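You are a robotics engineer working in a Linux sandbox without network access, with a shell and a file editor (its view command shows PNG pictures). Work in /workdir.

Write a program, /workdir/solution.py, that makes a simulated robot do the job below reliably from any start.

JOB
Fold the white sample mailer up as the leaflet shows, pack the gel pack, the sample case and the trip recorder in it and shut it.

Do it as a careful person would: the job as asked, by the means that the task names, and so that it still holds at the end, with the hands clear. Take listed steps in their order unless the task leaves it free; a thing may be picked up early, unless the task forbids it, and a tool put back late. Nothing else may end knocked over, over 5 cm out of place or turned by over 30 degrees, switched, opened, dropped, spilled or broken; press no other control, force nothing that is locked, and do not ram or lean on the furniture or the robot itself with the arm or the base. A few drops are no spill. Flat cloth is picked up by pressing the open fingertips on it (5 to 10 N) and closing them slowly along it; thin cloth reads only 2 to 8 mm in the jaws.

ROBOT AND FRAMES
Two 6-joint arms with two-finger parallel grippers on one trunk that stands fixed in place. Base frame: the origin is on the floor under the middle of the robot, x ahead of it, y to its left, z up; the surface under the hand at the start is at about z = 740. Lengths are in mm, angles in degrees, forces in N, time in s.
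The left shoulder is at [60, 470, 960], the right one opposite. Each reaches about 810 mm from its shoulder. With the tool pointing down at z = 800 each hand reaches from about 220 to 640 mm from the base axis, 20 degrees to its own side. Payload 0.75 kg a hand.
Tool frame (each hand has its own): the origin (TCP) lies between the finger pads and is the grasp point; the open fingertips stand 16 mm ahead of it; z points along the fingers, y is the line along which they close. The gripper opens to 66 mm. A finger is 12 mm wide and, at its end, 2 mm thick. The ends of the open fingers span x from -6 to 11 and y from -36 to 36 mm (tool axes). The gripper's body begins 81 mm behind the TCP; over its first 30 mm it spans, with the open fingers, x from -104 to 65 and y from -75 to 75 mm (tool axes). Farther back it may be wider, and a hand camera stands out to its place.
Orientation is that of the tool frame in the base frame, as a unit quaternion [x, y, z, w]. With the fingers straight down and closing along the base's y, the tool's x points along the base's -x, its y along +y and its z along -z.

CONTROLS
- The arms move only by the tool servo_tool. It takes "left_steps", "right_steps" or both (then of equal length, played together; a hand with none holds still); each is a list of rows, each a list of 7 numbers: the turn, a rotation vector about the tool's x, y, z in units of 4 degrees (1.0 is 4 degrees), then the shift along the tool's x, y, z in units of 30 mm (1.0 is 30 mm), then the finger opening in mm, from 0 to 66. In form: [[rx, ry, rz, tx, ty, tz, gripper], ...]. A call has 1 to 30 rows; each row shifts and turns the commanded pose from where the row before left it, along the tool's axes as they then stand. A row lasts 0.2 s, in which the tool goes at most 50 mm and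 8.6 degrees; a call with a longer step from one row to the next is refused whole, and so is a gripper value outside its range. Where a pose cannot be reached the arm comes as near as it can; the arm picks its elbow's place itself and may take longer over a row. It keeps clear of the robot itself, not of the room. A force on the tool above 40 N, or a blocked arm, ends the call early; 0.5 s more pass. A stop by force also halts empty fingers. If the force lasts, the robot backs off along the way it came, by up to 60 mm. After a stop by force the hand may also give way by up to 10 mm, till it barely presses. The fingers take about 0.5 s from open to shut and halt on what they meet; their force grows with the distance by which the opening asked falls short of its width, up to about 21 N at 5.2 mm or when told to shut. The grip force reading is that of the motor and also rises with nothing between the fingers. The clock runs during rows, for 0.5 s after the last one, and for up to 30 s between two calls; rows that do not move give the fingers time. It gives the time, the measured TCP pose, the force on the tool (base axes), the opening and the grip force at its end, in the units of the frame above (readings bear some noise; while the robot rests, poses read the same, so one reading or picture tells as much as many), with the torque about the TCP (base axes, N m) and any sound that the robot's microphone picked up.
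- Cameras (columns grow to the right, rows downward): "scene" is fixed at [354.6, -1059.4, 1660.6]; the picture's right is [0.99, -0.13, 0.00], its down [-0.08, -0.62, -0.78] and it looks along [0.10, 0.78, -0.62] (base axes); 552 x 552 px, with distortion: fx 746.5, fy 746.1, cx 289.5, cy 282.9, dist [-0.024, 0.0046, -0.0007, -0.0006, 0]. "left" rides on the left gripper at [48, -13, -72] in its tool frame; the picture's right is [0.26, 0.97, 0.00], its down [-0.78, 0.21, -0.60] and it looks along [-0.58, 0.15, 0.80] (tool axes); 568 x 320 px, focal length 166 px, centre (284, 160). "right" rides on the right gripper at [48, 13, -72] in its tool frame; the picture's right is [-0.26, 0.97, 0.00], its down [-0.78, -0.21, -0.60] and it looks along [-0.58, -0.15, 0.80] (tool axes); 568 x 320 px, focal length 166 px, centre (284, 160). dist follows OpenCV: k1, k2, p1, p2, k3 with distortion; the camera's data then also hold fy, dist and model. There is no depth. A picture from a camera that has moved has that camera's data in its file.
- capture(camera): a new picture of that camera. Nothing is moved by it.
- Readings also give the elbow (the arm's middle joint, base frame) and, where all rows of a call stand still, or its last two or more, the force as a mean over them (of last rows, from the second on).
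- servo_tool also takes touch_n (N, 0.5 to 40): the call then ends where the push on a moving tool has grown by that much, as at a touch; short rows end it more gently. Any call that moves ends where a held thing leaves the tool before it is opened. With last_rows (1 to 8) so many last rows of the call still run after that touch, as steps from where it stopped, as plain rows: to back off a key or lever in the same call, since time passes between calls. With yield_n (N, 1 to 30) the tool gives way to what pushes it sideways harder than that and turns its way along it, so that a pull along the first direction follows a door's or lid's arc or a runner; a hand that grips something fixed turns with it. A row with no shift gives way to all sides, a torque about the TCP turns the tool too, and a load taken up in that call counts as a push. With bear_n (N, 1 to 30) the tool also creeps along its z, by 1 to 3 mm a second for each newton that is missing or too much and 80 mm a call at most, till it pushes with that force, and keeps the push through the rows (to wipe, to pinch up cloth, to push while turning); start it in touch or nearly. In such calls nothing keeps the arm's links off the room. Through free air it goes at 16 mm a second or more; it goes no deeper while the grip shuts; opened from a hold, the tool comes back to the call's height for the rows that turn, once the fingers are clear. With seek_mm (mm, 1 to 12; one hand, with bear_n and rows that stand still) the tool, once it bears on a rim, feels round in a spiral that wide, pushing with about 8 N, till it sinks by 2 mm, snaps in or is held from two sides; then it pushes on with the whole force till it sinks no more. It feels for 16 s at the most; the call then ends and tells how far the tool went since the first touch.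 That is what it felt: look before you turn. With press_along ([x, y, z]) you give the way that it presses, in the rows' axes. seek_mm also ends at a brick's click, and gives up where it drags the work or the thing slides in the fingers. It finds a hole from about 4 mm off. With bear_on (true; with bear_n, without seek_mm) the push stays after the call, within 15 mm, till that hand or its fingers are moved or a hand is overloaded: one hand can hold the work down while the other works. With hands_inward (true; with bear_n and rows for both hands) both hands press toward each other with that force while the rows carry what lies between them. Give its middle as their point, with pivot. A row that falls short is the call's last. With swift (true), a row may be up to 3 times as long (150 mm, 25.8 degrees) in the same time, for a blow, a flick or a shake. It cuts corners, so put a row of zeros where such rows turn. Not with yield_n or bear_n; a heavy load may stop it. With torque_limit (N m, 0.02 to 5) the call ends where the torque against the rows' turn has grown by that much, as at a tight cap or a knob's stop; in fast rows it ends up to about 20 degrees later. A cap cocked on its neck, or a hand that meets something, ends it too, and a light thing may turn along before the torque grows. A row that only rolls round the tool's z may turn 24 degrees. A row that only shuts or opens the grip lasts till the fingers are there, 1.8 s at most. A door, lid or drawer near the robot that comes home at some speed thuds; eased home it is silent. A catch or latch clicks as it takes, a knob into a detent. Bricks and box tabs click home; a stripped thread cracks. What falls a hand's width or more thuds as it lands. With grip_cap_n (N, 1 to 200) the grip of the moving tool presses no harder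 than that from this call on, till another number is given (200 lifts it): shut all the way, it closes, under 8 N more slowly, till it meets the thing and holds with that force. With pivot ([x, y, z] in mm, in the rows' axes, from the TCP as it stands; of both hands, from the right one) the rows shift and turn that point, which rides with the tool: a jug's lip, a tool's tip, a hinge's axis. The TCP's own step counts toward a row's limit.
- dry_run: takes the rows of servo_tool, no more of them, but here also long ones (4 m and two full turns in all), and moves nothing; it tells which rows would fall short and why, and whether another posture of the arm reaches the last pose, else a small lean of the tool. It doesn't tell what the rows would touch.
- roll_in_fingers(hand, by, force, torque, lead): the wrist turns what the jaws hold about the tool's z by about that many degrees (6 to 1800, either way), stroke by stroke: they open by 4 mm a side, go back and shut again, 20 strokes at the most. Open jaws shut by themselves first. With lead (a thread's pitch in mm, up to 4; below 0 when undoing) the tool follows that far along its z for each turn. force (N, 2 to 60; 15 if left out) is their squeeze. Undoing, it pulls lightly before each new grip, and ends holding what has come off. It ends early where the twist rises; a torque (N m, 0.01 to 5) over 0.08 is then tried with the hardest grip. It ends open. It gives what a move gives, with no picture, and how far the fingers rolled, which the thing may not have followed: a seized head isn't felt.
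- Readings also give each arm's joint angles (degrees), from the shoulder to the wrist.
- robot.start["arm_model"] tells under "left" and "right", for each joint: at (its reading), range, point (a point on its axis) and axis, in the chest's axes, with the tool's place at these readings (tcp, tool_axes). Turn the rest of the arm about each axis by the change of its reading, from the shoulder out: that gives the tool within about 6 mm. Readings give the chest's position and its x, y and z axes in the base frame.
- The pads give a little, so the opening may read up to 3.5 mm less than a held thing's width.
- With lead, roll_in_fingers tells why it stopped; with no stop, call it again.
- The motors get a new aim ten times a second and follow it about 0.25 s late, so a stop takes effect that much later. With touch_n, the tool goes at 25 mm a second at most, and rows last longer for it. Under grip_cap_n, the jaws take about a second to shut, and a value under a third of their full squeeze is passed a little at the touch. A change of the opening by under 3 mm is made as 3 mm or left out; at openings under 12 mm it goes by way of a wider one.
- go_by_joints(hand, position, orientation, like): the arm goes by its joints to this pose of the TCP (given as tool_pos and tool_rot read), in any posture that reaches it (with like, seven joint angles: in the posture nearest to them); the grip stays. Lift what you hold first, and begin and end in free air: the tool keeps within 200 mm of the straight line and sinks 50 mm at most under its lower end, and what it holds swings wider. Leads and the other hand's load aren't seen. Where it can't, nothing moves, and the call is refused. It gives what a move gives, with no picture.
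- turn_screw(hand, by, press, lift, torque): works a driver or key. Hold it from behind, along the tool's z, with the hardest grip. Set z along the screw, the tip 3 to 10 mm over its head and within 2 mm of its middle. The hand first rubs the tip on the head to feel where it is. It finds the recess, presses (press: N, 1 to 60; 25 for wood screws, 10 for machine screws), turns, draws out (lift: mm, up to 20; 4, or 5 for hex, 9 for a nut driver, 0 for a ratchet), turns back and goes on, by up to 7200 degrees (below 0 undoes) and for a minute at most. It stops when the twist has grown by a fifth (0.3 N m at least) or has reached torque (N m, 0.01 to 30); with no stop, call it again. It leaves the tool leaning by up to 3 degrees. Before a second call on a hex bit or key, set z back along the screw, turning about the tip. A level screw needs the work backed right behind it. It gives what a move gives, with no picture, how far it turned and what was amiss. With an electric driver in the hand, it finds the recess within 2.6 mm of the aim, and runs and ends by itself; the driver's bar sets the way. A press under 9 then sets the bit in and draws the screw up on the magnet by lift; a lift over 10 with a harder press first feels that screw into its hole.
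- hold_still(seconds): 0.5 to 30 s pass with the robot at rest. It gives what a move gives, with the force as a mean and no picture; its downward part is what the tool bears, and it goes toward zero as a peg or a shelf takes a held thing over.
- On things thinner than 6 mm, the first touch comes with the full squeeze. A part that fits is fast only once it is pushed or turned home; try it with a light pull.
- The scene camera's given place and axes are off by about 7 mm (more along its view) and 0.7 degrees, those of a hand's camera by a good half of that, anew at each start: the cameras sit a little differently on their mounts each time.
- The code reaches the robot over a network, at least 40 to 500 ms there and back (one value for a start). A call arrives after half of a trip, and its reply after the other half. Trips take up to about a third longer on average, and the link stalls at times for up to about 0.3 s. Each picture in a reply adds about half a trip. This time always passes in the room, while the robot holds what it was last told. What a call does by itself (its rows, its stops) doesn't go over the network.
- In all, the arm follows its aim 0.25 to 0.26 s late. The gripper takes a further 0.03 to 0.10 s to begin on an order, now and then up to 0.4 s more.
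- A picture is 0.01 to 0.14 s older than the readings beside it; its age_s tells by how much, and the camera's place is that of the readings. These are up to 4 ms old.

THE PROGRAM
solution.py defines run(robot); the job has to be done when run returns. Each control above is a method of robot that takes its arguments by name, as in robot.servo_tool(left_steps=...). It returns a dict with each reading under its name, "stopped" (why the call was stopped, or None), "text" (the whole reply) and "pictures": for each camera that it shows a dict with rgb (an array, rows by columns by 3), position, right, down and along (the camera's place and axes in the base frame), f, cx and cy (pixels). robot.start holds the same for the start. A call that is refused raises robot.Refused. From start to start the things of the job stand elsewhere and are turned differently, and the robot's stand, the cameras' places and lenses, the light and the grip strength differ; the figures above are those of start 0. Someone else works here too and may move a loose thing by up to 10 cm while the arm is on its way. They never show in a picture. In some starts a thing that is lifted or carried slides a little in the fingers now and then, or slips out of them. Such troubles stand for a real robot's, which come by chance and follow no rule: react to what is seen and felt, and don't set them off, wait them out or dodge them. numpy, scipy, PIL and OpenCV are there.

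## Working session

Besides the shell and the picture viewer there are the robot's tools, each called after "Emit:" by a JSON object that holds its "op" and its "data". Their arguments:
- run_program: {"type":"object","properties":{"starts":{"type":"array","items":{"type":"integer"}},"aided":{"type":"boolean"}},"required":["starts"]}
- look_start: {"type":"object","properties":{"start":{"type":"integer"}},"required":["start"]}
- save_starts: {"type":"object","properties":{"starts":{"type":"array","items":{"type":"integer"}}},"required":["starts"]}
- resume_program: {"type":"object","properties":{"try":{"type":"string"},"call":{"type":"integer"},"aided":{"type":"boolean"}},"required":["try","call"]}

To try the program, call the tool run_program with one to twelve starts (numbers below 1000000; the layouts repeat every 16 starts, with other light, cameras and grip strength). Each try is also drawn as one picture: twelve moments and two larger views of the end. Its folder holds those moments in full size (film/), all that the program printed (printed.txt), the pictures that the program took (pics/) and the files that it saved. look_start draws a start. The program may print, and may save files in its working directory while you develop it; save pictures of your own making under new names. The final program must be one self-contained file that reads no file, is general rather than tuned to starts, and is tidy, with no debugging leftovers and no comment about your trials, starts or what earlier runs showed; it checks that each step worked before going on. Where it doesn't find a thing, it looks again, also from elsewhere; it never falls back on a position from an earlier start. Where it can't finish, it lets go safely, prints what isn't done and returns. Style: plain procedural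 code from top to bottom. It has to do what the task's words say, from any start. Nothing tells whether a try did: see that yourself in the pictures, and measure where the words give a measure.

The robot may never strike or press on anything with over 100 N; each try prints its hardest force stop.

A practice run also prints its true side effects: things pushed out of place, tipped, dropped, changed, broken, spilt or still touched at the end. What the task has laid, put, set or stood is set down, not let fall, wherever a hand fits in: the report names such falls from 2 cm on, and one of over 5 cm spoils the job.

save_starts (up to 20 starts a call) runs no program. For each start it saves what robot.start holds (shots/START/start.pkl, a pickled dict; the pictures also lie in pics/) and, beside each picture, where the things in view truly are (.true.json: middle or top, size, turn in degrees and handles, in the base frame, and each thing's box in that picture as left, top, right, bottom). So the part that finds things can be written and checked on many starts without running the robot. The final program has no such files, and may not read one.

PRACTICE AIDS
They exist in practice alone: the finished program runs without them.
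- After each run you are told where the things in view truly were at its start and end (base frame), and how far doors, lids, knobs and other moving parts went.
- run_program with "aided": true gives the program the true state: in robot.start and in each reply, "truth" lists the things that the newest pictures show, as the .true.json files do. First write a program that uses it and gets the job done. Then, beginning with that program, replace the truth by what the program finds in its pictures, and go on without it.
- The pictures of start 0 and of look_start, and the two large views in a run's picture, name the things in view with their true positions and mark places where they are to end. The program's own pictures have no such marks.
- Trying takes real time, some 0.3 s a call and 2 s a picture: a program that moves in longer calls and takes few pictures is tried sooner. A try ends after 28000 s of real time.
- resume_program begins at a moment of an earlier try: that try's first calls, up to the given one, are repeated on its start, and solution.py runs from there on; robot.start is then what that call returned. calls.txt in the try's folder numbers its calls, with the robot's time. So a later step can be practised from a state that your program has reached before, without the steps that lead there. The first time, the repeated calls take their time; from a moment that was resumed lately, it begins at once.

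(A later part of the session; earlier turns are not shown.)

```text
truly, at the end (base frame, mm): white sample mailer middle [429.0, -41.0, 741.0], turned 1.0 degrees; gel pack middle [378.0, -35.0, 754.0], turned -180.0 degrees; white sample mailer inside top [429.0, -40.0, 743.0], turned 1.0 degrees; sample case middle [424.0, -36.0, 755.0], turned -179.0 degrees; trip recorder middle [480.0, -33.0, 752.0], turned 179.0 degrees; white sample mailer wall top middle [430.0, -95.0, 785.0], turned to 89.0 degrees (shut 90.0, open 0.0); white sample mailer front wall middle [431.0, -98.0, 763.0], turned to 89.3 degrees (shut 90.0, open 0.0); white sample mailer inner wall middle [430.0, -91.0, 764.0], turned to 90.5 degrees (shut 90.0, open 0.0); white sample mailer left side middle [338.0, -43.0, 763.0], turned to 89.9 degrees (shut 90.0, open 0.0); white sample mailer lid middle [429.0, -34.0, 781.0], turned to 96.4 degrees (shut 90.0, open 0.0); white sample mailer left back ear middle [361.0, 11.0, 763.0], turned to 89.3 degrees (shut 90.0, open 0.0); white sample mailer back wall middle [428.0, 16.0, 763.0], turned to 87.3 degrees (shut 90.0, open 0.0); white sample mailer right side middle [521.0, -39.0, 763.0], turned to 89.9 degrees (shut 90.0, open 0.0); white sample mailer right lid wing middle [517.0, -34.0, 766.0], turned to 87.5 degrees (shut 90.0, open 0.0); white sample mailer right back ear middle [495.0, 13.0, 763.0], turned to 89.3 degrees (shut 90.0, open 0.0)
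truly, parts that move: white sample mailer right front ear turns from 90 (shut) to 0 (open) degrees: -0 at the start, -27.6 to 146.4 on the way, 89.5 at the end; white sample mailer right side turns from 90 (shut) to 0 (open) degrees: 0 at the start, -0.1 to 145.9 on the way, 89.9 at the end; white sample mailer left side turns from 90 (shut) to 0 (open) degrees: 0 at the start, 0 to 146.3 on the way, 89.9 at the end; white sample mailer left back ear turns from 90 (shut) to 0 (open) degrees: 0 at the start, -27.9 to 145.8 on the way, 89.3 at the end; white sample mailer back wall turns from 90 (shut) to 0 (open) degrees: -0 at the start, -0.7 to 90.7 on the way, 87.3 at the end; white sample mailer left front ear turns from 90 (shut) to 0 (open) degrees: -0 at the start, -27.9 to 146 on the way, 89.5 at the end; white sample mailer right back ear turns from 90 (shut) to 0 (open) degrees: 0 at the start, -27.6 to 146.6 on the way, 89.3 at the end; white sample mailer front wall turns from 90 (shut) to 0 (open) degrees: -0 at the start, -0.1 to 91.7 on the way, 89.3 at the end
283 STOP stopped in row 5 (right hand): the held thing left the tool; the commanded pose is now the squeeze_inner_wall<roll_front<attempt
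294 HEARD 'click, click' squeeze_inner_wall<roll_front<attempt
384 STOP stopped in row 4 (left hand): the held thing left the tool; the commanded pose is now the  move<pack<attempt
The mailer is folded, packed and shut.
cal:20 clear:97 laid:123 sides:176 ears:236 front:267 down:282 rolled:307 open:327 flap:373 gel:411 sample:432 trip:452 shut:495

start 112: the program ran to its end; ended at 1141 s after 450 calls; force stops 0; side effects: none; picture: runs/079_start112/film.png
truly, at the start (base frame, mm): white sample mailer middle [473.0, -108.0, 741.0], turned 6.0 degrees; gel pack middle [532.0, 361.0, 751.0], turned 54.0 degrees; white sample mailer inside top [473.0, -106.0, 743.0], turned 6.0 degrees; sample case middle [680.0, -340.0, 752.0], turned 163.0 degrees; trip recorder middle [451.0, -367.0, 749.0], turned -35.0 degrees; white sample mailer left front ear middle [370.0, -199.0, 741.0], turned to -0.0 degrees (shut 90.0, open 0.0); white sample mailer left lid wing middle [355.0, 34.0, 741.0], turned to 0.0 degrees (shut 90.0, open 0.0); white sample mailer left side middle [361.0, -120.0, 741.0], turned to 0.0 degrees (shut 90.0, open 0.0); white sample mailer wall top middle [484.0, -210.0, 741.0], turned to -0.0 degrees (shut 90.0, open 0.0); white sample mailer front wall middle [482.0, -185.0, 741.0], turned to -0.0 degrees (shut 90.0, open 0.0); white sample mailer inner wall middle [487.0, -234.0, 741.0], turned to 0.0 degrees (shut 90.0, open 0.0); white sample mailer left back ear middle [353.0, -42.0, 741.0], turned to 0.0 degrees (shut 90.0, open 0.0); white sample mailer lid flap middle [450.0, 111.0, 741.0], turned to 0.0 degrees (shut 90.0, open 0.0); white sample mailer lid middle [457.0, 43.0, 741.0], turned to -0.0 degrees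 (shut 90.0, open 0.0); white sample mailer back wall middle [465.0, -30.0, 741.0], turned to -0.0 degrees (shut 90.0, open 0.0); white sample mailer right front ear middle [594.0, -176.0, 741.0], turned to -0.0 degrees (shut 90.0, open 0.0)
truly, at the end (base frame, mm): white sample mailer middle [431.0, -49.0, 741.0], turned 1.0 degrees; gel pack middle [377.0, -43.0, 754.0], turned -1.0 degrees; white sample mailer inside top [431.0, -47.0, 743.0], turned 1.0 degrees; sample case middle [425.0, -42.0, 755.0], turned 0.0 degrees; trip recorder middle [481.0, -38.0, 752.0], turned 179.0 degrees; white sample mailer wall top middle [432.0, -102.0, 785.0], turned to 88.8 degrees (shut 90.0, open 0.0); white sample mailer front wall middle [432.0, -106.0, 763.0], turned to 89.3 degrees (shut 90.0, open 0.0); white sample mailer inner wall middle [432.0, -98.0, 764.0], turned to 90.3 degrees (shut 90.0, open 0.0); white sample mailer left side middle [339.0, -51.0, 763.0], turned to 89.9 degrees (shut 90.0, open 0.0); white sample mailer left lid wing middle [343.0, -45.0, 766.0], turned to 87.5 degrees (shut 90.0, open 0.0); white sample mailer lid middle [431.0, -42.0, 781.0], turned to 96.4 degrees (shut 90.0, open 0.0); white sample mailer left back ear middle [363.0, 3.0, 763.0], turned to 89.3 degrees (shut 90.0, open 0.0); white sample mailer back wall middle [430.0, 9.0, 763.0], turned to 87.3 degrees (shut 90.0, open 0.0); white sample mailer right side middle [522.0, -47.0, 763.0], turned to 89.9 degrees (shut 90.0, open 0.0); white sample mailer right lid wing middle [518.0, -41.0, 766.0], turned to 87.5 degrees (shut 90.0, open 0.0); white sample mailer right back ear middle [497.0, 6.0, 763.0], turned to 89.3 degrees (shut 90.0, open 0.0)
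truly, parts that move: white sample mailer left front ear turns from 90 (shut) to 0 (open) degrees: -0 at the start, -31.7 to 146.4 on the way, 89.5 at the end; white sample mailer left lid wing turns from 90 (shut) to 0 (open) degrees: 0 at the start, -1.1 to 145.6 on the way, 87.5 at the end; white sample mailer left side turns from 90 (shut) to 0 (open) degrees: 0 at the start, 0 to 147.5 on the way, 89.9 at the end; white sample mailer wall top turns from 90 (shut) to 0 (open) degrees: -0 at the start, -0.1 to 98.3 on the way, 88.8 at the end; white sample mailer front wall turns from 90 (shut) to 0 (open) degrees: -0 at the start, -0.1 to 92 on the way, 89.3 at the end; white sample mailer inner wall turns from 90 (shut) to 0 (open) degrees: 0 at the start, 0 to 111.9 on the way, 90.3 at the end; white sample mailer left back ear turns from 90 (shut) to 0 (open) degrees: 0 at the start, -31.6 to 146.3 on the way, 89.3 at the end; white sample mailer lid flap turns from 90 (shut) to 0 (open) degrees: 0 at the start, -13.3 to 104.4 on the way, 83 at the end
266 HEARD 'click, click' squeeze_inner_wall<roll_front<attempt
The mailer is folded, packed and shut.
cal:19 clear:77 laid:95 sides:153 ears:213 front:244 down:259 rolled:279 open:299 flap:345 gel:366 sample:387 trip:407 shut:450

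start 139: the program ran to its end; ended at 1142 s after 438 calls; force stops 0; side effects: none; picture: runs/079_start139/film.png
truly, at the start (base frame, mm): white sample mailer middle [428.0, 15.0, 741.0], turned -10.0 degrees; gel pack middle [493.0, 303.0, 751.0], turned 84.0 degrees; white sample mailer inside top [429.0, 17.0, 743.0], turned -10.0 degrees; sample case middle [618.0, -248.0, 752.0], turned -77.0 degrees; trip recorder middle [455.0, -215.0, 749.0], turned -50.0 degrees; white sample mailer left back ear middle [330.0, 110.0, 741.0], turned to 0.0 degrees (shut 90.0, open 0.0); white sample mailer left lid wing middle [353.0, 184.0, 741.0], turned to 0.0 degrees (shut 90.0, open 0.0); white sample mailer left side middle [317.0, 34.0, 741.0], turned to 0.0 degrees (shut 90.0, open 0.0); white sample mailer back wall middle [441.0, 92.0, 741.0], turned to -0.0 degrees (shut 90.0, open 0.0); white sample mailer lid middle [453.0, 164.0, 741.0], turned to -0.0 degrees (shut 90.0, open 0.0); white sample mailer lid flap middle [465.0, 232.0, 741.0], turned to 0.0 degrees (shut 90.0, open 0.0); white sample mailer left front ear middle [304.0, -45.0, 741.0], turned to -0.0 degrees (shut 90.0, open 0.0); white sample mailer front wall middle [415.0, -62.0, 741.0], turned to -0.0 degrees (shut 90.0, open 0.0); white sample mailer right lid wing middle [555.0, 150.0, 741.0], turned to 0.0 degrees (shut 90.0, open 0.0); white sample mailer wall top middle [411.0, -87.0, 741.0], turned to -0.0 degrees (shut 90.0, open 0.0); white sample mailer right back ear middle [552.0, 73.0, 741.0], turned to 0.0 degrees (shut 90.0, open 0.0)
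truly, at the end (base frame, mm): white sample mailer middle [430.0, -42.0, 741.0], turned -1.0 degrees; gel pack middle [378.0, -34.0, 754.0], turned -1.0 degrees; white sample mailer inside top [431.0, -40.0, 743.0], turned -1.0 degrees; sample case middle [423.0, -36.0, 755.0], turned 179.0 degrees; trip recorder middle [480.0, -34.0, 752.0], turned 179.0 degrees; white sample mailer wall top middle [430.0, -96.0, 784.0], turned to 90.8 degrees (shut 90.0, open 0.0); white sample mailer front wall middle [430.0, -99.0, 763.0], turned to 89.3 degrees (shut 90.0, open 0.0); white sample mailer inner wall middle [430.0, -92.0, 763.0], turned to 88.2 degrees (shut 90.0, open 0.0); white sample mailer left side middle [339.0, -41.0, 763.0], turned to 89.9 degrees (shut 90.0, open 0.0); white sample mailer lid middle [431.0, -35.0, 781.0], turned to 96.4 degrees (shut 90.0, open 0.0); white sample mailer left back ear middle [364.0, 12.0, 763.0], turned to 89.3 degrees (shut 90.0, open 0.0); white sample mailer back wall middle [431.0, 15.0, 763.0], turned to 87.3 degrees (shut 90.0, open 0.0); white sample mailer right side middle [522.0, -43.0, 763.0], turned to 89.9 degrees (shut 90.0, open 0.0); white sample mailer right lid wing middle [518.0, -37.0, 766.0], turned to 87.5 degrees (shut 90.0, open 0.0); white sample mailer right back ear middle [498.0, 11.0, 763.0], turned to 89.3 degrees (shut 90.0, open 0.0)
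truly, parts that move: white sample mailer left back ear turns from 90 (shut) to 0 (open) degrees: 0 at the start, -36.3 to 146 on the way, 89.3 at the end; white sample mailer left lid wing turns from 90 (shut) to 0 (open) degrees: 0 at the start, -1.1 to 145.9 on the way, 87.5 at the end; white sample mailer left side turns from 90 (shut) to 0 (open) degrees: 0 at the start, 0 to 148.5 on the way, 89.9 at the end; white sample mailer back wall turns from 90 (shut) to 0 (open) degrees: -0 at the start, -1.1 to 90.6 on the way, 87.3 at the end; white sample mailer lid turns from 90 (shut) to 0 (open) degrees: -0 at the start, -4.9 to 96.4 on the way, 96.4 at the end; white sample mailer lid flap turns from 90 (shut) to 0 (open) degrees: 0 at the start, -24.9 to 104.5 on the way, 83 at the end; white sample mailer left front ear turns from 90 (shut) to 0 (open) degrees: -0 at the start, -36.4 to 146 on the way, 89.6 at the end; white sample mailer front wall turns from 90 (shut) to 0 (open) degrees: -0 at the start, -0.1 to 91.7 on the way, 89.3 at the end
254 HEARD 'click, click' squeeze_inner_wall<roll_front<attempt
The mailer is folded, packed and shut.
cal:19 clear:70 laid:96 sides:141 ears:201 front:232 down:247 rolled:267 open:287 flap:333 gel:354 sample:375 trip:395 shut:438

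start 131: the program ran to its end; ended at 1227 s after 459 calls; force stops 0; side effects: none; picture: runs/079_start131/film.png
truly, at the start (base frame, mm): white sample mailer middle [391.0, -35.0, 741.0], turned -17.0 degrees; gel pack middle [458.0, 293.0, 751.0], turned -65.0 degrees; white sample mailer inside top [391.0, -33.0, 743.0], turned -17.0 degrees; sample case middle [498.0, -301.0, 752.0], turned 46.0 degrees; trip recorder middle [362.0, -284.0, 749.0], turned -139.0 degrees; white sample mailer left back ear middle [305.0, 72.0, 741.0], turned to 0.0 degrees (shut 90.0, open 0.0); white sample mailer back wall middle [413.0, 40.0, 741.0], turned to -0.0 degrees (shut 90.0, open 0.0); white sample mailer left lid wing middle [337.0, 142.0, 741.0], turned to 0.0 degrees (shut 90.0, open 0.0); white sample mailer left side middle [282.0, -2.0, 741.0], turned to 0.0 degrees (shut 90.0, open 0.0); white sample mailer lid middle [434.0, 110.0, 741.0], turned to -0.0 degrees (shut 90.0, open 0.0); white sample mailer lid flap middle [454.0, 176.0, 741.0], turned to 0.0 degrees (shut 90.0, open 0.0); white sample mailer left front ear middle [259.0, -79.0, 741.0], turned to -0.0 degrees (shut 90.0, open 0.0); white sample mailer front wall middle [368.0, -110.0, 741.0], turned to -0.0 degrees (shut 90.0, open 0.0); white sample mailer right back ear middle [521.0, 7.0, 741.0], turned to 0.0 degrees (shut 90.0, open 0.0); white sample mailer right lid wing middle [533.0, 83.0, 741.0], turned to 0.0 degrees (shut 90.0, open 0.0); white sample mailer wall top middle [361.0, -134.0, 741.0], turned to -0.0 degrees (shut 90.0, open 0.0)
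truly, at the end (base frame, mm): white sample mailer middle [430.0, -45.0, 741.0], turned 0.0 degrees; gel pack middle [378.0, -39.0, 754.0], turned 178.0 degrees; white sample mailer inside top [430.0, -44.0, 743.0], turned 0.0 degrees; sample case middle [423.0, -37.0, 755.0], turned -2.0 degrees; trip recorder middle [480.0, -38.0, 752.0], turned -1.0 degrees; white sample mailer wall top middle [431.0, -99.0, 785.0], turned to 88.3 degrees (shut 90.0, open 0.0); white sample mailer front wall middle [431.0, -102.0, 763.0], turned to 89.3 degrees (shut 90.0, open 0.0); white sample mailer inner wall middle [431.0, -95.0, 764.0], turned to 90.8 degrees (shut 90.0, open 0.0); white sample mailer lid flap middle [431.0, -91.0, 761.0], turned to 83.0 degrees (shut 90.0, open 0.0); white sample mailer left side middle [339.0, -46.0, 763.0], turned to 89.9 degrees (shut 90.0, open 0.0); white sample mailer left lid wing middle [343.0, -40.0, 766.0], turned to 87.5 degrees (shut 90.0, open 0.0); white sample mailer lid middle [430.0, -38.0, 781.0], turned to 96.4 degrees (shut 90.0, open 0.0); white sample mailer left back ear middle [363.0, 8.0, 763.0], turned to 89.3 degrees (shut 90.0, open 0.0); white sample mailer back wall middle [430.0, 12.0, 763.0], turned to 87.3 degrees (shut 90.0, open 0.0); white sample mailer right side middle [522.0, -45.0, 763.0], turned to 89.9 degrees (shut 90.0, open 0.0); white sample mailer right lid wing middle [518.0, -39.0, 766.0], turned to 87.5 degrees (shut 90.0, open 0.0)
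truly, parts that move: white sample mailer left back ear turns from 90 (shut) to 0 (open) degrees: 0 at the start, -29.3 to 146.8 on the way, 89.3 at the end; white sample mailer back wall turns from 90 (shut) to 0 (open) degrees: -0 at the start, -0.7 to 90.7 on the way, 87.3 at the end; white sample mailer left lid wing turns from 90 (shut) to 0 (open) degrees: 0 at the start, -1.2 to 144.5 on the way, 87.5 at the end; white sample mailer left side turns from 90 (shut) to 0 (open) degrees: 0 at the start, 0 to 146.9 on the way, 89.9 at the end; white sample mailer lid turns from 90 (shut) to 0 (open) degrees: -0 at the start, -7.3 to 96.5 on the way, 96.4 at the end; white sample mailer lid flap turns from 90 (shut) to 0 (open) degrees: 0 at the start, -31.3 to 104.8 on the way, 83 at the end; white sample mailer left front ear turns from 90 (shut) to 0 (open) degrees: -0 at the start, -29.4 to 146.2 on the way, 89.5 at the end; white sample mailer front wall turns from 90 (shut) to 0 (open) degrees: -0 at the start, -0.1 to 92 on the way, 89.3 at the end
257 HEARD 'click, click' squeeze_inner_wall<roll_front<attempt
373 STOP stopped in row 5 (right hand): the held thing left the tool; the commanded pose is now the pick<pack<attempt
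The mailer is folded, packed and shut.
cal:19 clear:73 laid:99 sides:144 ears:204 front:235 down:250 rolled:270 open:290 flap:336 gel:357 sample:396 trip:416 shut:459

start 136: the program ran to its end; ended at 1341 s after 452 calls; force stops 0; side effects: none; picture: runs/079_start136/film.png
truly, at the start (base frame, mm): white sample mailer middle [425.0, -4.0, 741.0], turned -177.0 degrees; gel pack middle [634.0, 300.0, 751.0], turned -144.0 degrees; white sample mailer inside top [425.0, -6.0, 743.0], turned -177.0 degrees; sample case middle [555.0, -348.0, 752.0], turned 13.0 degrees; trip recorder middle [647.0, -151.0, 749.0], turned -116.0 degrees; white sample mailer right front ear middle [308.0, 71.0, 741.0], turned to -0.0 degrees (shut 90.0, open 0.0); white sample mailer wall top middle [420.0, 99.0, 741.0], turned to -0.0 degrees (shut 90.0, open 0.0); white sample mailer inner wall middle [419.0, 123.0, 741.0], turned to 0.0 degrees (shut 90.0, open 0.0); white sample mailer right lid wing middle [329.0, -163.0, 741.0], turned to 0.0 degrees (shut 90.0, open 0.0); white sample mailer front wall middle [421.0, 74.0, 741.0], turned to -0.0 degrees (shut 90.0, open 0.0); white sample mailer lid flap middle [435.0, -224.0, 741.0], turned to 0.0 degrees (shut 90.0, open 0.0); white sample mailer lid middle [432.0, -155.0, 741.0], turned to -0.0 degrees (shut 90.0, open 0.0); white sample mailer right side middle [312.0, -10.0, 741.0], turned to 0.0 degrees (shut 90.0, open 0.0); white sample mailer right back ear middle [315.0, -87.0, 741.0], turned to 0.0 degrees (shut 90.0, open 0.0); white sample mailer back wall middle [428.0, -83.0, 741.0], turned to -0.0 degrees (shut 90.0, open 0.0); white sample mailer left lid wing middle [534.0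, -153.0, 741.0], turned to 0.0 degrees (shut 90.0, open 0.0)
truly, at the end (base frame, mm): white sample mailer middle [421.0, -44.0, 741.0], turned 0.0 degrees; gel pack middle [370.0, -38.0, 754.0], turned 2.0 degrees; white sample mailer inside top [421.0, -42.0, 743.0], turned 0.0 degrees; sample case middle [419.0, -36.0, 755.0], turned 177.0 degrees; trip recorder middle [473.0, -34.0, 752.0], turned 179.0 degrees; white sample mailer wall top middle [421.0, -97.0, 785.0], turned to 86.3 degrees (shut 90.0, open 0.0); white sample mailer front wall middle [421.0, -100.0, 763.0], turned to 89.3 degrees (shut 90.0, open 0.0); white sample mailer inner wall middle [421.0, -93.0, 764.0], turned to 92.8 degrees (shut 90.0, open 0.0); white sample mailer left side middle [329.0, -43.0, 763.0], turned to 89.9 degrees (shut 90.0, open 0.0); white sample mailer left lid wing middle [333.0, -38.0, 766.0], turned to 87.5 degrees (shut 90.0, open 0.0); white sample mailer lid middle [421.0, -36.0, 781.0], turned to 96.4 degrees (shut 90.0, open 0.0); white sample mailer left back ear middle [354.0, 10.0, 763.0], turned to 89.3 degrees (shut 90.0, open 0.0); white sample mailer back wall middle [421.0, 14.0, 763.0], turned to 87.3 degrees (shut 90.0, open 0.0); white sample mailer right side middle [512.0, -44.0, 763.0], turned to 89.9 degrees (shut 90.0, open 0.0); white sample mailer right lid wing middle [508.0, -38.0, 766.0], turned to 87.5 degrees (shut 90.0, open 0.0); white sample mailer right back ear middle [488.0, 10.0, 763.0], turned to 89.3 degrees (shut 90.0, open 0.0)
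truly, parts that move: white sample mailer right front ear turns from 90 (shut) to 0 (open) degrees: -0 at the start, -28.3 to 146.6 on the way, 89.5 at the end; white sample mailer wall top turns from 90 (shut) to 0 (open) degrees: -0 at the start, -0.1 to 98.2 on the way, 86.3 at the end; white sample mailer inner wall turns from 90 (shut) to 0 (open) degrees: 0 at the start, 0 to 110.3 on the way, 92.8 at the end; white sample mailer right lid wing turns from 90 (shut) to 0 (open) degrees: 0 at the start, -0.2 to 149.7 on the way, 87.5 at the end; white sample mailer front wall turns from 90 (shut) to 0 (open) degrees: -0 at the start, -0.1 to 91.9 on the way, 89.3 at the end; white sample mailer lid flap turns from 90 (shut) to 0 (open) degrees: 0 at the start, -21.1 to 106.7 on the way, 83 at the end; white sample mailer lid turns from 90 (shut) to 0 (open) degrees: -0 at the start, -7.9 to 96.5 on the way, 96.4 at the end; white sample mailer right side turns from 90 (shut) to 0 (open) degrees: 0 at the start, 0 to 146.7 on the way, 89.9 at the end
268 HEARD 'click, click' squeeze_inner_wall<roll_front<attempt
The mailer is folded, packed and shut.
cal:19 clear:78 laid:96 sides:155 ears:215 front:246 down:261 rolled:281 open:301 flap:347 gel:368 sample:389 trip:409 shut:452

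start 140: the program ran to its end; ended at 1355 s after 471 calls; force stops 0; side effects: none; picture: runs/079_start140/film.png
truly, at the start (base frame, mm): white sample mailer middle [429.0, 19.0, 741.0], turned 108.0 degrees; gel pack middle [340.0, 306.0, 751.0], turned 76.0 degrees; white sample mailer inside top [427.0, 19.0, 743.0], turned 108.0 degrees; sample case middle [416.0, -293.0, 752.0], turned -110.0 degrees; trip recorder middle [593.0, -223.0, 749.0], turned 85.0 degrees; white sample mailer right back ear middle [320.0, 102.0, 741.0], turned to 0.0 degrees (shut 90.0, open 0.0); white sample mailer right side middle [393.0, 127.0, 741.0], turned to 0.0 degrees (shut 90.0, open 0.0); white sample mailer right lid wing middle [251.0, 69.0, 741.0], turned to 0.0 degrees (shut 90.0, open 0.0); white sample mailer back wall middle [354.0, -5.0, 741.0], turned to -0.0 degrees (shut 90.0, open 0.0); white sample mailer left back ear middle [390.0, -112.0, 741.0], turned to 0.0 degrees (shut 90.0, open 0.0); white sample mailer left lid wing middle [314.0, -126.0, 741.0], turned to 0.0 degrees (shut 90.0, open 0.0); white sample mailer right front ear middle [470.0, 151.0, 741.0], turned to -0.0 degrees (shut 90.0, open 0.0); white sample mailer lid middle [285.0, -28.0, 741.0], turned to -0.0 degrees (shut 90.0, open 0.0); white sample mailer left side middle [464.0, -89.0, 741.0], turned to 0.0 degrees (shut 90.0, open 0.0); white sample mailer front wall middle [503.0, 43.0, 741.0], turned to -0.0 degrees (shut 90.0, open 0.0); white sample mailer lid flap middle [220.0, -49.0, 741.0], turned to 0.0 degrees (shut 90.0, open 0.0)
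truly, at the end (base frame, mm): white sample mailer middle [430.0, -46.0, 741.0], turned 0.0 degrees; gel pack middle [377.0, -38.0, 754.0], turned -1.0 degrees; white sample mailer inside top [430.0, -44.0, 743.0], turned 0.0 degrees; sample case middle [424.0, -39.0, 755.0], turned 179.0 degrees; trip recorder middle [480.0, -40.0, 752.0], turned -1.0 degrees; white sample mailer wall top middle [430.0, -100.0, 785.0], turned to 89.3 degrees (shut 90.0, open 0.0); white sample mailer front wall middle [430.0, -103.0, 763.0], turned to 89.3 degrees (shut 90.0, open 0.0); white sample mailer inner wall middle [430.0, -96.0, 763.0], turned to 89.9 degrees (shut 90.0, open 0.0); white sample mailer lid flap middle [430.0, -91.0, 761.0], turned to 82.9 degrees (shut 90.0, open 0.0); white sample mailer left side middle [338.0, -47.0, 763.0], turned to 89.9 degrees (shut 90.0, open 0.0); white sample mailer left lid wing middle [342.0, -41.0, 766.0], turned to 87.5 degrees (shut 90.0, open 0.0); white sample mailer lid middle [430.0, -39.0, 781.0], turned to 96.4 degrees (shut 90.0, open 0.0); white sample mailer left back ear middle [362.0, 7.0, 763.0], turned to 89.3 degrees (shut 90.0, open 0.0); white sample mailer back wall middle [430.0, 11.0, 763.0], turned to 87.3 degrees (shut 90.0, open 0.0); white sample mailer right side middle [521.0, -46.0, 763.0], turned to 89.9 degrees (shut 90.0, open 0.0); white sample mailer right lid wing middle [517.0, -40.0, 766.0], turned to 87.5 degrees (shut 90.0, open 0.0)
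truly, parts that move: white sample mailer right back ear turns from 90 (shut) to 0 (open) degrees: 0 at the start, -26.5 to 145.6 on the way, 89.4 at the end; white sample mailer right side turns from 90 (shut) to 0 (open) degrees: 0 at the start, -0.1 to 145.5 on the way, 89.9 at the end; white sample mailer right lid wing turns from 90 (shut) to 0 (open) degrees: 0 at the start, 0 to 149.8 on the way, 87.5 at the end; white sample mailer back wall turns from 90 (shut) to 0 (open) degrees: -0 at the start, -0.5 to 90.6 on the way, 87.3 at the end; white sample mailer left back ear turns from 90 (shut) to 0 (open) degrees: 0 at the start, -27.9 to 146.5 on the way, 89.3 at the end; white sample mailer left lid wing turns from 90 (shut) to 0 (open) degrees: 0 at the start, -0.7 to 144.8 on the way, 87.5 at the end; white sample mailer right front ear turns from 90 (shut) to 0 (open) degrees: -0 at the start, -26.5 to 146.3 on the way, 89.5 at the end; white sample mailer lid turns from 90 (shut) to 0 (open) degrees: -0 at the start, -0.7 to 96.4 on the way, 96.4 at the end
288 HEARD 'click, click' squeeze_inner_wall<roll_front<attempt
The mailer is folded, packed and shut.
cal:19 clear:74 laid:116 sides:175 ears:235 front:266 down:281 rolled:301 open:321 flap:367 gel:388 sample:409 trip:429 shut:471

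start 133: the program ran to its end; ended at 1295 s after 472 calls; force stops 0; side effects: none; picture: runs/079_start133/film.png
truly, at the start (base frame, mm): white sample mailer middle [461.0, -30.0, 741.0], turned -9.0 degrees; gel pack middle [395.0, 380.0, 751.0], turned -162.0 degrees; white sample mailer inside top [461.0, -28.0, 743.0], turned -9.0 degrees; sample case middle [540.0, -251.0, 752.0], turned 103.0 degrees; trip recorder middle [274.0, -225.0, 749.0], turned -16.0 degrees; white sample mailer inner wall middle [441.0, -156.0, 741.0], turned to 0.0 degrees (shut 90.0, open 0.0); white sample mailer left back ear middle [361.0, 64.0, 741.0], turned to 0.0 degrees (shut 90.0, open 0.0); white sample mailer wall top middle [445.0, -132.0, 741.0], turned to -0.0 degrees (shut 90.0, open 0.0); white sample mailer left front ear middle [337.0, -92.0, 741.0], turned to -0.0 degrees (shut 90.0, open 0.0); white sample mailer left lid wing middle [383.0, 138.0, 741.0], turned to 0.0 degrees (shut 90.0, open 0.0); white sample mailer front wall middle [449.0, -107.0, 741.0], turned to -0.0 degrees (shut 90.0, open 0.0); white sample mailer left side middle [349.0, -12.0, 741.0], turned to 0.0 degrees (shut 90.0, open 0.0); white sample mailer back wall middle [473.0, 47.0, 741.0], turned to -0.0 degrees (shut 90.0, open 0.0); white sample mailer lid middle [484.0, 120.0, 741.0], turned to -0.0 degrees (shut 90.0, open 0.0); white sample mailer right front ear middle [560.0, -127.0, 741.0], turned to -0.0 degrees (shut 90.0, open 0.0); white sample mailer lid flap middle [495.0, 187.0, 741.0], turned to 0.0 degrees (shut 90.0, open 0.0)
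truly, at the end (base frame, mm): white sample mailer middle [424.0, -49.0, 741.0], turned -1.0 degrees; gel pack middle [372.0, -41.0, 754.0], turned 177.0 degrees; white sample mailer inside top [424.0, -47.0, 743.0], turned -1.0 degrees; sample case middle [417.0, -43.0, 755.0], turned -2.0 degrees; trip recorder middle [475.0, -40.0, 752.0], turned 178.0 degrees; white sample mailer wall top middle [422.0, -102.0, 785.0], turned to 88.4 degrees (shut 90.0, open 0.0); white sample mailer front wall middle [422.0, -106.0, 763.0], turned to 89.3 degrees (shut 90.0, open 0.0); white sample mailer inner wall middle [422.0, -99.0, 764.0], turned to 90.7 degrees (shut 90.0, open 0.0); white sample mailer left side middle [332.0, -47.0, 763.0], turned to 89.9 degrees (shut 90.0, open 0.0); white sample mailer lid middle [424.0, -42.0, 781.0], turned to 96.4 degrees (shut 90.0, open 0.0); white sample mailer left back ear middle [358.0, 6.0, 763.0], turned to 89.3 degrees (shut 90.0, open 0.0); white sample mailer back wall middle [425.0, 9.0, 763.0], turned to 87.3 degrees (shut 90.0, open 0.0); white sample mailer right side middle [515.0, -51.0, 763.0], turned to 89.9 degrees (shut 90.0, open 0.0); white sample mailer right lid wing middle [511.0, -45.0, 766.0], turned to 87.5 degrees (shut 90.0, open 0.0); white sample mailer right back ear middle [492.0, 3.0, 763.0], turned to 89.3 degrees (shut 90.0, open 0.0)
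truly, parts that move: white sample mailer inner wall turns from 90 (shut) to 0 (open) degrees: 0 at the start, 0 to 111.7 on the way, 90.7 at the end; white sample mailer left back ear turns from 90 (shut) to 0 (open) degrees: 0 at the start, -31.1 to 146.9 on the way, 89.3 at the end; white sample mailer wall top turns from 90 (shut) to 0 (open) degrees: -0 at the start, -0.3 to 98.2 on the way, 88.4 at the end; white sample mailer left front ear turns from 90 (shut) to 0 (open) degrees: -0 at the start, -31.2 to 147.2 on the way, 89.5 at the end; white sample mailer left lid wing turns from 90 (shut) to 0 (open) degrees: 0 at the start, -0.6 to 148.1 on the way, 87.5 at the end; white sample mailer front wall turns from 90 (shut) to 0 (open) degrees: -0 at the start, -0.1 to 92.1 on the way, 89.3 at the end; white sample mailer left side turns from 90 (shut) to 0 (open) degrees: 0 at the start, -0.1 to 147.3 on the way, 89.9 at the end; white sample mailer back wall turns from 90 (shut) to 0 (open) degrees: -0 at the start, -0.9 to 90.6 on the way, 87.3 at the end
288 HEARD 'click, click' squeeze_inner_wall<roll_front<attempt
The mailer is folded, packed and shut.
cal:19 clear:89 laid:123 sides:175 ears:235 front:266 down:281 rolled:301 open:321 flap:367 gel:388 sample:409 trip:429 shut:472

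start 101: the program ran to its end; ended at 1243 s after 460 calls; force stops 0; side effects: none; picture: runs/079_start101/film.png
truly, at the start (base frame, mm): white sample mailer middle [461.0, -30.0, 741.0], turned -9.0 degrees; gel pack middle [395.0, 380.0, 751.0], turned -162.0 degrees; white sample mailer inside top [461.0, -28.0, 743.0], turned -9.0 degrees; sample case middle [540.0, -251.0, 752.0], turned 103.0 degrees; trip recorder middle [274.0, -225.0, 749.0], turned -16.0 degrees; white sample mailer left front ear middle [337.0, -92.0, 741.0], turned to -0.0 degrees (shut 90.0, open 0.0); white sample mailer inner wall middle [441.0, -156.0, 741.0], turned to 0.0 degrees (shut 90.0, open 0.0); white sample mailer wall top middle [445.0, -132.0, 741.0], turned to -0.0 degrees (shut 90.0, open 0.0); white sample mailer front wall middle [449.0, -107.0, 741.0], turned to -0.0 degrees (shut 90.0, open 0.0); white sample mailer left side middle [349.0, -12.0, 741.0], turned to 0.0 degrees (shut 90.0, open 0.0); white sample mailer left back ear middle [361.0, 64.0, 741.0], turned to 0.0 degrees (shut 90.0, open 0.0); white sample mailer left lid wing middle [383.0, 138.0, 741.0], turned to 0.0 degrees (shut 90.0, open 0.0); white sample mailer right front ear middle [560.0, -127.0, 741.0], turned to -0.0 degrees (shut 90.0, open 0.0); white sample mailer back wall middle [473.0, 47.0, 741.0], turned to -0.0 degrees (shut 90.0, open 0.0); white sample mailer lid middle [484.0, 120.0, 741.0], turned to -0.0 degrees (shut 90.0, open 0.0); white sample mailer right side middle [573.0, -47.0, 741.0], turned to 0.0 degrees (shut 90.0, open 0.0)
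truly, at the end (base frame, mm): white sample mailer middle [421.0, -48.0, 741.0], turned 0.0 degrees; gel pack middle [369.0, -42.0, 754.0], turned -2.0 degrees; white sample mailer inside top [421.0, -47.0, 743.0], turned 0.0 degrees; sample case middle [416.0, -42.0, 755.0], turned -2.0 degrees; trip recorder middle [471.0, -41.0, 752.0], turned 179.0 degrees; white sample mailer wall top middle [420.0, -102.0, 785.0], turned to 89.2 degrees (shut 90.0, open 0.0); white sample mailer front wall middle [420.0, -105.0, 763.0], turned to 89.3 degrees (shut 90.0, open 0.0); white sample mailer inner wall middle [420.0, -98.0, 763.0], turned to 89.9 degrees (shut 90.0, open 0.0); white sample mailer left side middle [329.0, -48.0, 763.0], turned to 89.9 degrees (shut 90.0, open 0.0); white sample mailer lid middle [421.0, -41.0, 781.0], turned to 96.4 degrees (shut 90.0, open 0.0); white sample mailer left back ear middle [354.0, 5.0, 763.0], turned to 89.3 degrees (shut 90.0, open 0.0); white sample mailer back wall middle [421.0, 9.0, 763.0], turned to 87.3 degrees (shut 90.0, open 0.0); white sample mailer right side middle [512.0, -49.0, 763.0], turned to 89.9 degrees (shut 90.0, open 0.0); white sample mailer right lid wing middle [508.0, -43.0, 766.0], turned to 87.5 degrees (shut 90.0, open 0.0); white sample mailer right back ear middle [488.0, 5.0, 763.0], turned to 89.3 degrees (shut 90.0, open 0.0)
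truly, parts that move: white sample mailer left front ear turns from 90 (shut) to 0 (open) degrees: -0 at the start, -27.9 to 145.9 on the way, 89.5 at the end; white sample mailer inner wall turns from 90 (shut) to 0 (open) degrees: 0 at the start, 0 to 111.5 on the way, 89.9 at the end; white sample mailer wall top turns from 90 (shut) to 0 (open) degrees: -0 at the start, -0.1 to 98.3 on the way, 89.2 at the end; white sample mailer front wall turns from 90 (shut) to 0 (open) degrees: -0 at the start, -0.1 to 91.9 on the way, 89.3 at the end; white sample mailer left side turns from 90 (shut) to 0 (open) degrees: 0 at the start, 0 to 146.3 on the way, 89.9 at the end; white sample mailer left back ear turns from 90 (shut) to 0 (open) degrees: 0 at the start, -27.9 to 146.3 on the way, 89.3 at the end; white sample mailer left lid wing turns from 90 (shut) to 0 (open) degrees: 0 at the start, -1.3 to 144.3 on the way, 87.5 at the end; white sample mailer right front ear turns from 90 (shut) to 0 (open) degrees: -0 at the start, -24.2 to 146.8 on the way, 89.5 at the end
276 HEARD 'click, click' squeeze_inner_wall<roll_front<attempt
The mailer is folded, packed and shut.
cal:19 clear:70 laid:104 sides:163 ears:223 front:254 down:269 rolled:289 open:309 flap:355 gel:376 sample:397 trip:417 shut:460

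start 100: the program ran to its end; ended at 1167 s after 459 calls; force stops 0; side effects: none; picture: runs/079_start100/film.png
truly, at the start (base frame, mm): white sample mailer middle [412.0, 45.0, 741.0], turned -176.0 degrees; gel pack middle [509.0, 309.0, 751.0], turned -161.0 degrees; white sample mailer inside top [413.0, 44.0, 743.0], turned -176.0 degrees; sample case middle [687.0, -293.0, 752.0], turned 123.0 degrees; trip recorder middle [435.0, -330.0, 749.0], turned 149.0 degrees; white sample mailer right front ear middle [295.0, 118.0, 741.0], turned to -0.0 degrees (shut 90.0, open 0.0); white sample mailer front wall middle [407.0, 124.0, 741.0], turned to -0.0 degrees (shut 90.0, open 0.0); white sample mailer wall top middle [406.0, 148.0, 741.0], turned to -0.0 degrees (shut 90.0, open 0.0); white sample mailer inner wall middle [404.0, 173.0, 741.0], turned to 0.0 degrees (shut 90.0, open 0.0); white sample mailer right side middle [300.0, 38.0, 741.0], turned to 0.0 degrees (shut 90.0, open 0.0); white sample mailer right back ear middle [305.0, -39.0, 741.0], turned to 0.0 degrees (shut 90.0, open 0.0); white sample mailer right lid wing middle [320.0, -115.0, 741.0], turned to 0.0 degrees (shut 90.0, open 0.0); white sample mailer back wall middle [418.0, -33.0, 741.0], turned to -0.0 degrees (shut 90.0, open 0.0); white sample mailer left front ear middle [520.0, 133.0, 741.0], turned to -0.0 degrees (shut 90.0, open 0.0); white sample mailer lid flap middle [427.0, -174.0, 741.0], turned to 0.0 degrees (shut 90.0, open 0.0); white sample mailer lid middle [422.0, -105.0, 741.0], turned to -0.0 degrees (shut 90.0, open 0.0)
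truly, at the end (base frame, mm): white sample mailer middle [429.0, -47.0, 741.0], turned 0.0 degrees; gel pack middle [378.0, -40.0, 754.0], turned -2.0 degrees; white sample mailer inside top [429.0, -45.0, 743.0], turned 0.0 degrees; sample case middle [423.0, -39.0, 755.0], turned -1.0 degrees; trip recorder middle [480.0, -40.0, 752.0], turned -1.0 degrees; white sample mailer left front ear middle [365.0, -100.0, 763.0], turned to 89.5 degrees (shut 90.0, open 0.0); white sample mailer wall top middle [429.0, -100.0, 785.0], turned to 86.2 degrees (shut 90.0, open 0.0); white sample mailer front wall middle [429.0, -104.0, 763.0], turned to 89.3 degrees (shut 90.0, open 0.0); white sample mailer inner wall middle [429.0, -96.0, 764.0], turned to 92.8 degrees (shut 90.0, open 0.0); white sample mailer left side middle [338.0, -46.0, 763.0], turned to 89.9 degrees (shut 90.0, open 0.0); white sample mailer lid middle [429.0, -40.0, 781.0], turned to 96.4 degrees (shut 90.0, open 0.0); white sample mailer left back ear middle [363.0, 7.0, 763.0], turned to 89.3 degrees (shut 90.0, open 0.0); white sample mailer back wall middle [430.0, 11.0, 763.0], turned to 87.3 degrees (shut 90.0, open 0.0); white sample mailer right side middle [521.0, -47.0, 763.0], turned to 89.9 degrees (shut 90.0, open 0.0); white sample mailer right lid wing middle [517.0, -42.0, 766.0], turned to 87.5 degrees (shut 90.0, open 0.0); white sample mailer right back ear middle [497.0, 6.0, 763.0], turned to 89.3 degrees (shut 90.0, open 0.0)
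truly, parts that move: white sample mailer right front ear turns from 90 (shut) to 0 (open) degrees: -0 at the start, -26.7 to 147.3 on the way, 89.5 at the end; white sample mailer front wall turns from 90 (shut) to 0 (open) degrees: -0 at the start, -0.1 to 92.1 on the way, 89.3 at the end; white sample mailer wall top turns from 90 (shut) to 0 (open) degrees: -0 at the start, -0.2 to 98.2 on the way, 86.2 at the end; white sample mailer inner wall turns from 90 (shut) to 0 (open) degrees: 0 at the start, 0 to 110.5 on the way, 92.8 at the end; white sample mailer right side turns from 90 (shut) to 0 (open) degrees: 0 at the start, 0 to 145.6 on the way, 89.9 at the end; white sample mailer right back ear turns from 90 (shut) to 0 (open) degrees: 0 at the start, -26.7 to 145.9 on the way, 89.3 at the end; white sample mailer right lid wing turns from 90 (shut) to 0 (open) degrees: 0 at the start, 0 to 148.3 on the way, 87.5 at the end; white sample mailer back wall turns from 90 (shut) to 0 (open) degrees: -0 at the start, -0.6 to 90.7 on the way, 87.3 at the end
275 HEARD 'click, click' squeeze_inner_wall<roll_front<attempt
The mailer is folded, packed and shut.
cal:19 clear:77 laid:103 sides:162 ears:222 front:253 down:268 rolled:288 open:308 flap:354 gel:375 sample:396 trip:416 shut:459

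start 9: the program ran to its end; ended at 1354 s after 465 calls; force stops 0; side effects: none; picture: runs/079_start9/film.png
truly, at the start (base frame, mm): white sample mailer middle [446.0, 132.0, 741.0], turned 178.0 degrees; gel pack middle [332.0, 322.0, 751.0], turned 46.0 degrees; white sample mailer inside top [446.0, 130.0, 743.0], turned 178.0 degrees; sample case middle [635.0, -225.0, 752.0], turned -142.0 degrees; trip recorder middle [462.0, -342.0, 749.0], turned 3.0 degrees; white sample mailer right side middle [333.0, 137.0, 741.0], turned to 0.0 degrees (shut 90.0, open 0.0); white sample mailer right front ear middle [336.0, 217.0, 741.0], turned to -0.0 degrees (shut 90.0, open 0.0); white sample mailer right back ear middle [330.0, 59.0, 741.0], turned to 0.0 degrees (shut 90.0, open 0.0); white sample mailer right lid wing middle [337.0, -17.0, 741.0], turned to 0.0 degrees (shut 90.0, open 0.0); white sample mailer lid flap middle [437.0, -88.0, 741.0], turned to 0.0 degrees (shut 90.0, open 0.0); white sample mailer front wall middle [449.0, 210.0, 741.0], turned to -0.0 degrees (shut 90.0, open 0.0); white sample mailer back wall middle [443.0, 54.0, 741.0], turned to -0.0 degrees (shut 90.0, open 0.0); white sample mailer wall top middle [450.0, 235.0, 741.0], turned to -0.0 degrees (shut 90.0, open 0.0); white sample mailer inner wall middle [451.0, 260.0, 741.0], turned to 0.0 degrees (shut 90.0, open 0.0); white sample mailer lid middle [440.0, -19.0, 741.0], turned to -0.0 degrees (shut 90.0, open 0.0); white sample mailer left side middle [559.0, 127.0, 741.0], turned to 0.0 degrees (shut 90.0, open 0.0)
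truly, at the end (base frame, mm): white sample mailer middle [425.0, -48.0, 741.0], turned 0.0 degrees; gel pack middle [372.0, -40.0, 754.0], turned 179.0 degrees; white sample mailer inside top [425.0, -47.0, 743.0], turned 0.0 degrees; sample case middle [418.0, -42.0, 755.0], turned -1.0 degrees; trip recorder middle [475.0, -43.0, 752.0], turned 178.0 degrees; white sample mailer wall top middle [424.0, -102.0, 785.0], turned to 85.9 degrees (shut 90.0, open 0.0); white sample mailer front wall middle [424.0, -105.0, 763.0], turned to 89.3 degrees (shut 90.0, open 0.0); white sample mailer inner wall middle [424.0, -98.0, 764.0], turned to 93.2 degrees (shut 90.0, open 0.0); white sample mailer left side middle [333.0, -48.0, 763.0], turned to 89.9 degrees (shut 90.0, open 0.0); white sample mailer left lid wing middle [337.0, -42.0, 766.0], turned to 87.5 degrees (shut 90.0, open 0.0); white sample mailer lid middle [425.0, -41.0, 781.0], turned to 96.4 degrees (shut 90.0, open 0.0); white sample mailer left back ear middle [358.0, 6.0, 763.0], turned to 89.3 degrees (shut 90.0, open 0.0); white sample mailer back wall middle [425.0, 9.0, 763.0], turned to 87.3 degrees (shut 90.0, open 0.0); white sample mailer right side middle [516.0, -49.0, 763.0], turned to 89.9 degrees (shut 90.0, open 0.0); white sample mailer right lid wing middle [512.0, -43.0, 766.0], turned to 87.5 degrees (shut 90.0, open 0.0); white sample mailer right back ear middle [492.0, 5.0, 763.0], turned to 89.3 degrees (shut 90.0, open 0.0)
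truly, parts that move: white sample mailer right side turns from 90 (shut) to 0 (open) degrees: 0 at the start, -0.1 to 146.9 on the way, 89.9 at the end; white sample mailer right front ear turns from 90 (shut) to 0 (open) degrees: -0 at the start, -29.2 to 146.1 on the way, 89.5 at the end; white sample mailer right back ear turns from 90 (shut) to 0 (open) degrees: 0 at the start, -29.2 to 145.7 on the way, 89.3 at the end; white sample mailer right lid wing turns from 90 (shut) to 0 (open) degrees: 0 at the start, -0.3 to 148.3 on the way, 87.5 at the end; white sample mailer lid flap turns from 90 (shut) to 0 (open) degrees: 0 at the start, -16.9 to 106.5 on the way, 83.1 at the end; white sample mailer front wall turns from 90 (shut) to 0 (open) degrees: -0 at the start, -0.1 to 91.8 on the way, 89.3 at the end; white sample mailer back wall turns from 90 (shut) to 0 (open) degrees: -0 at the start, -1.6 to 90.6 on the way, 87.3 at the end; white sample mailer wall top turns from 90 (shut) to 0 (open) degrees: -0 at the start, -0.2 to 98.1 on the way, 85.9 at the end
279 HEARD 'click, click' squeeze_inner_wall<roll_front<attempt
The mailer is folded, packed and shut.
cal:19 clear:82 laid:116 sides:162 ears:222 front:253 down:268 rolled:292 open:312 flap:358 gel:379 sample:400 trip:422 shut:465
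```

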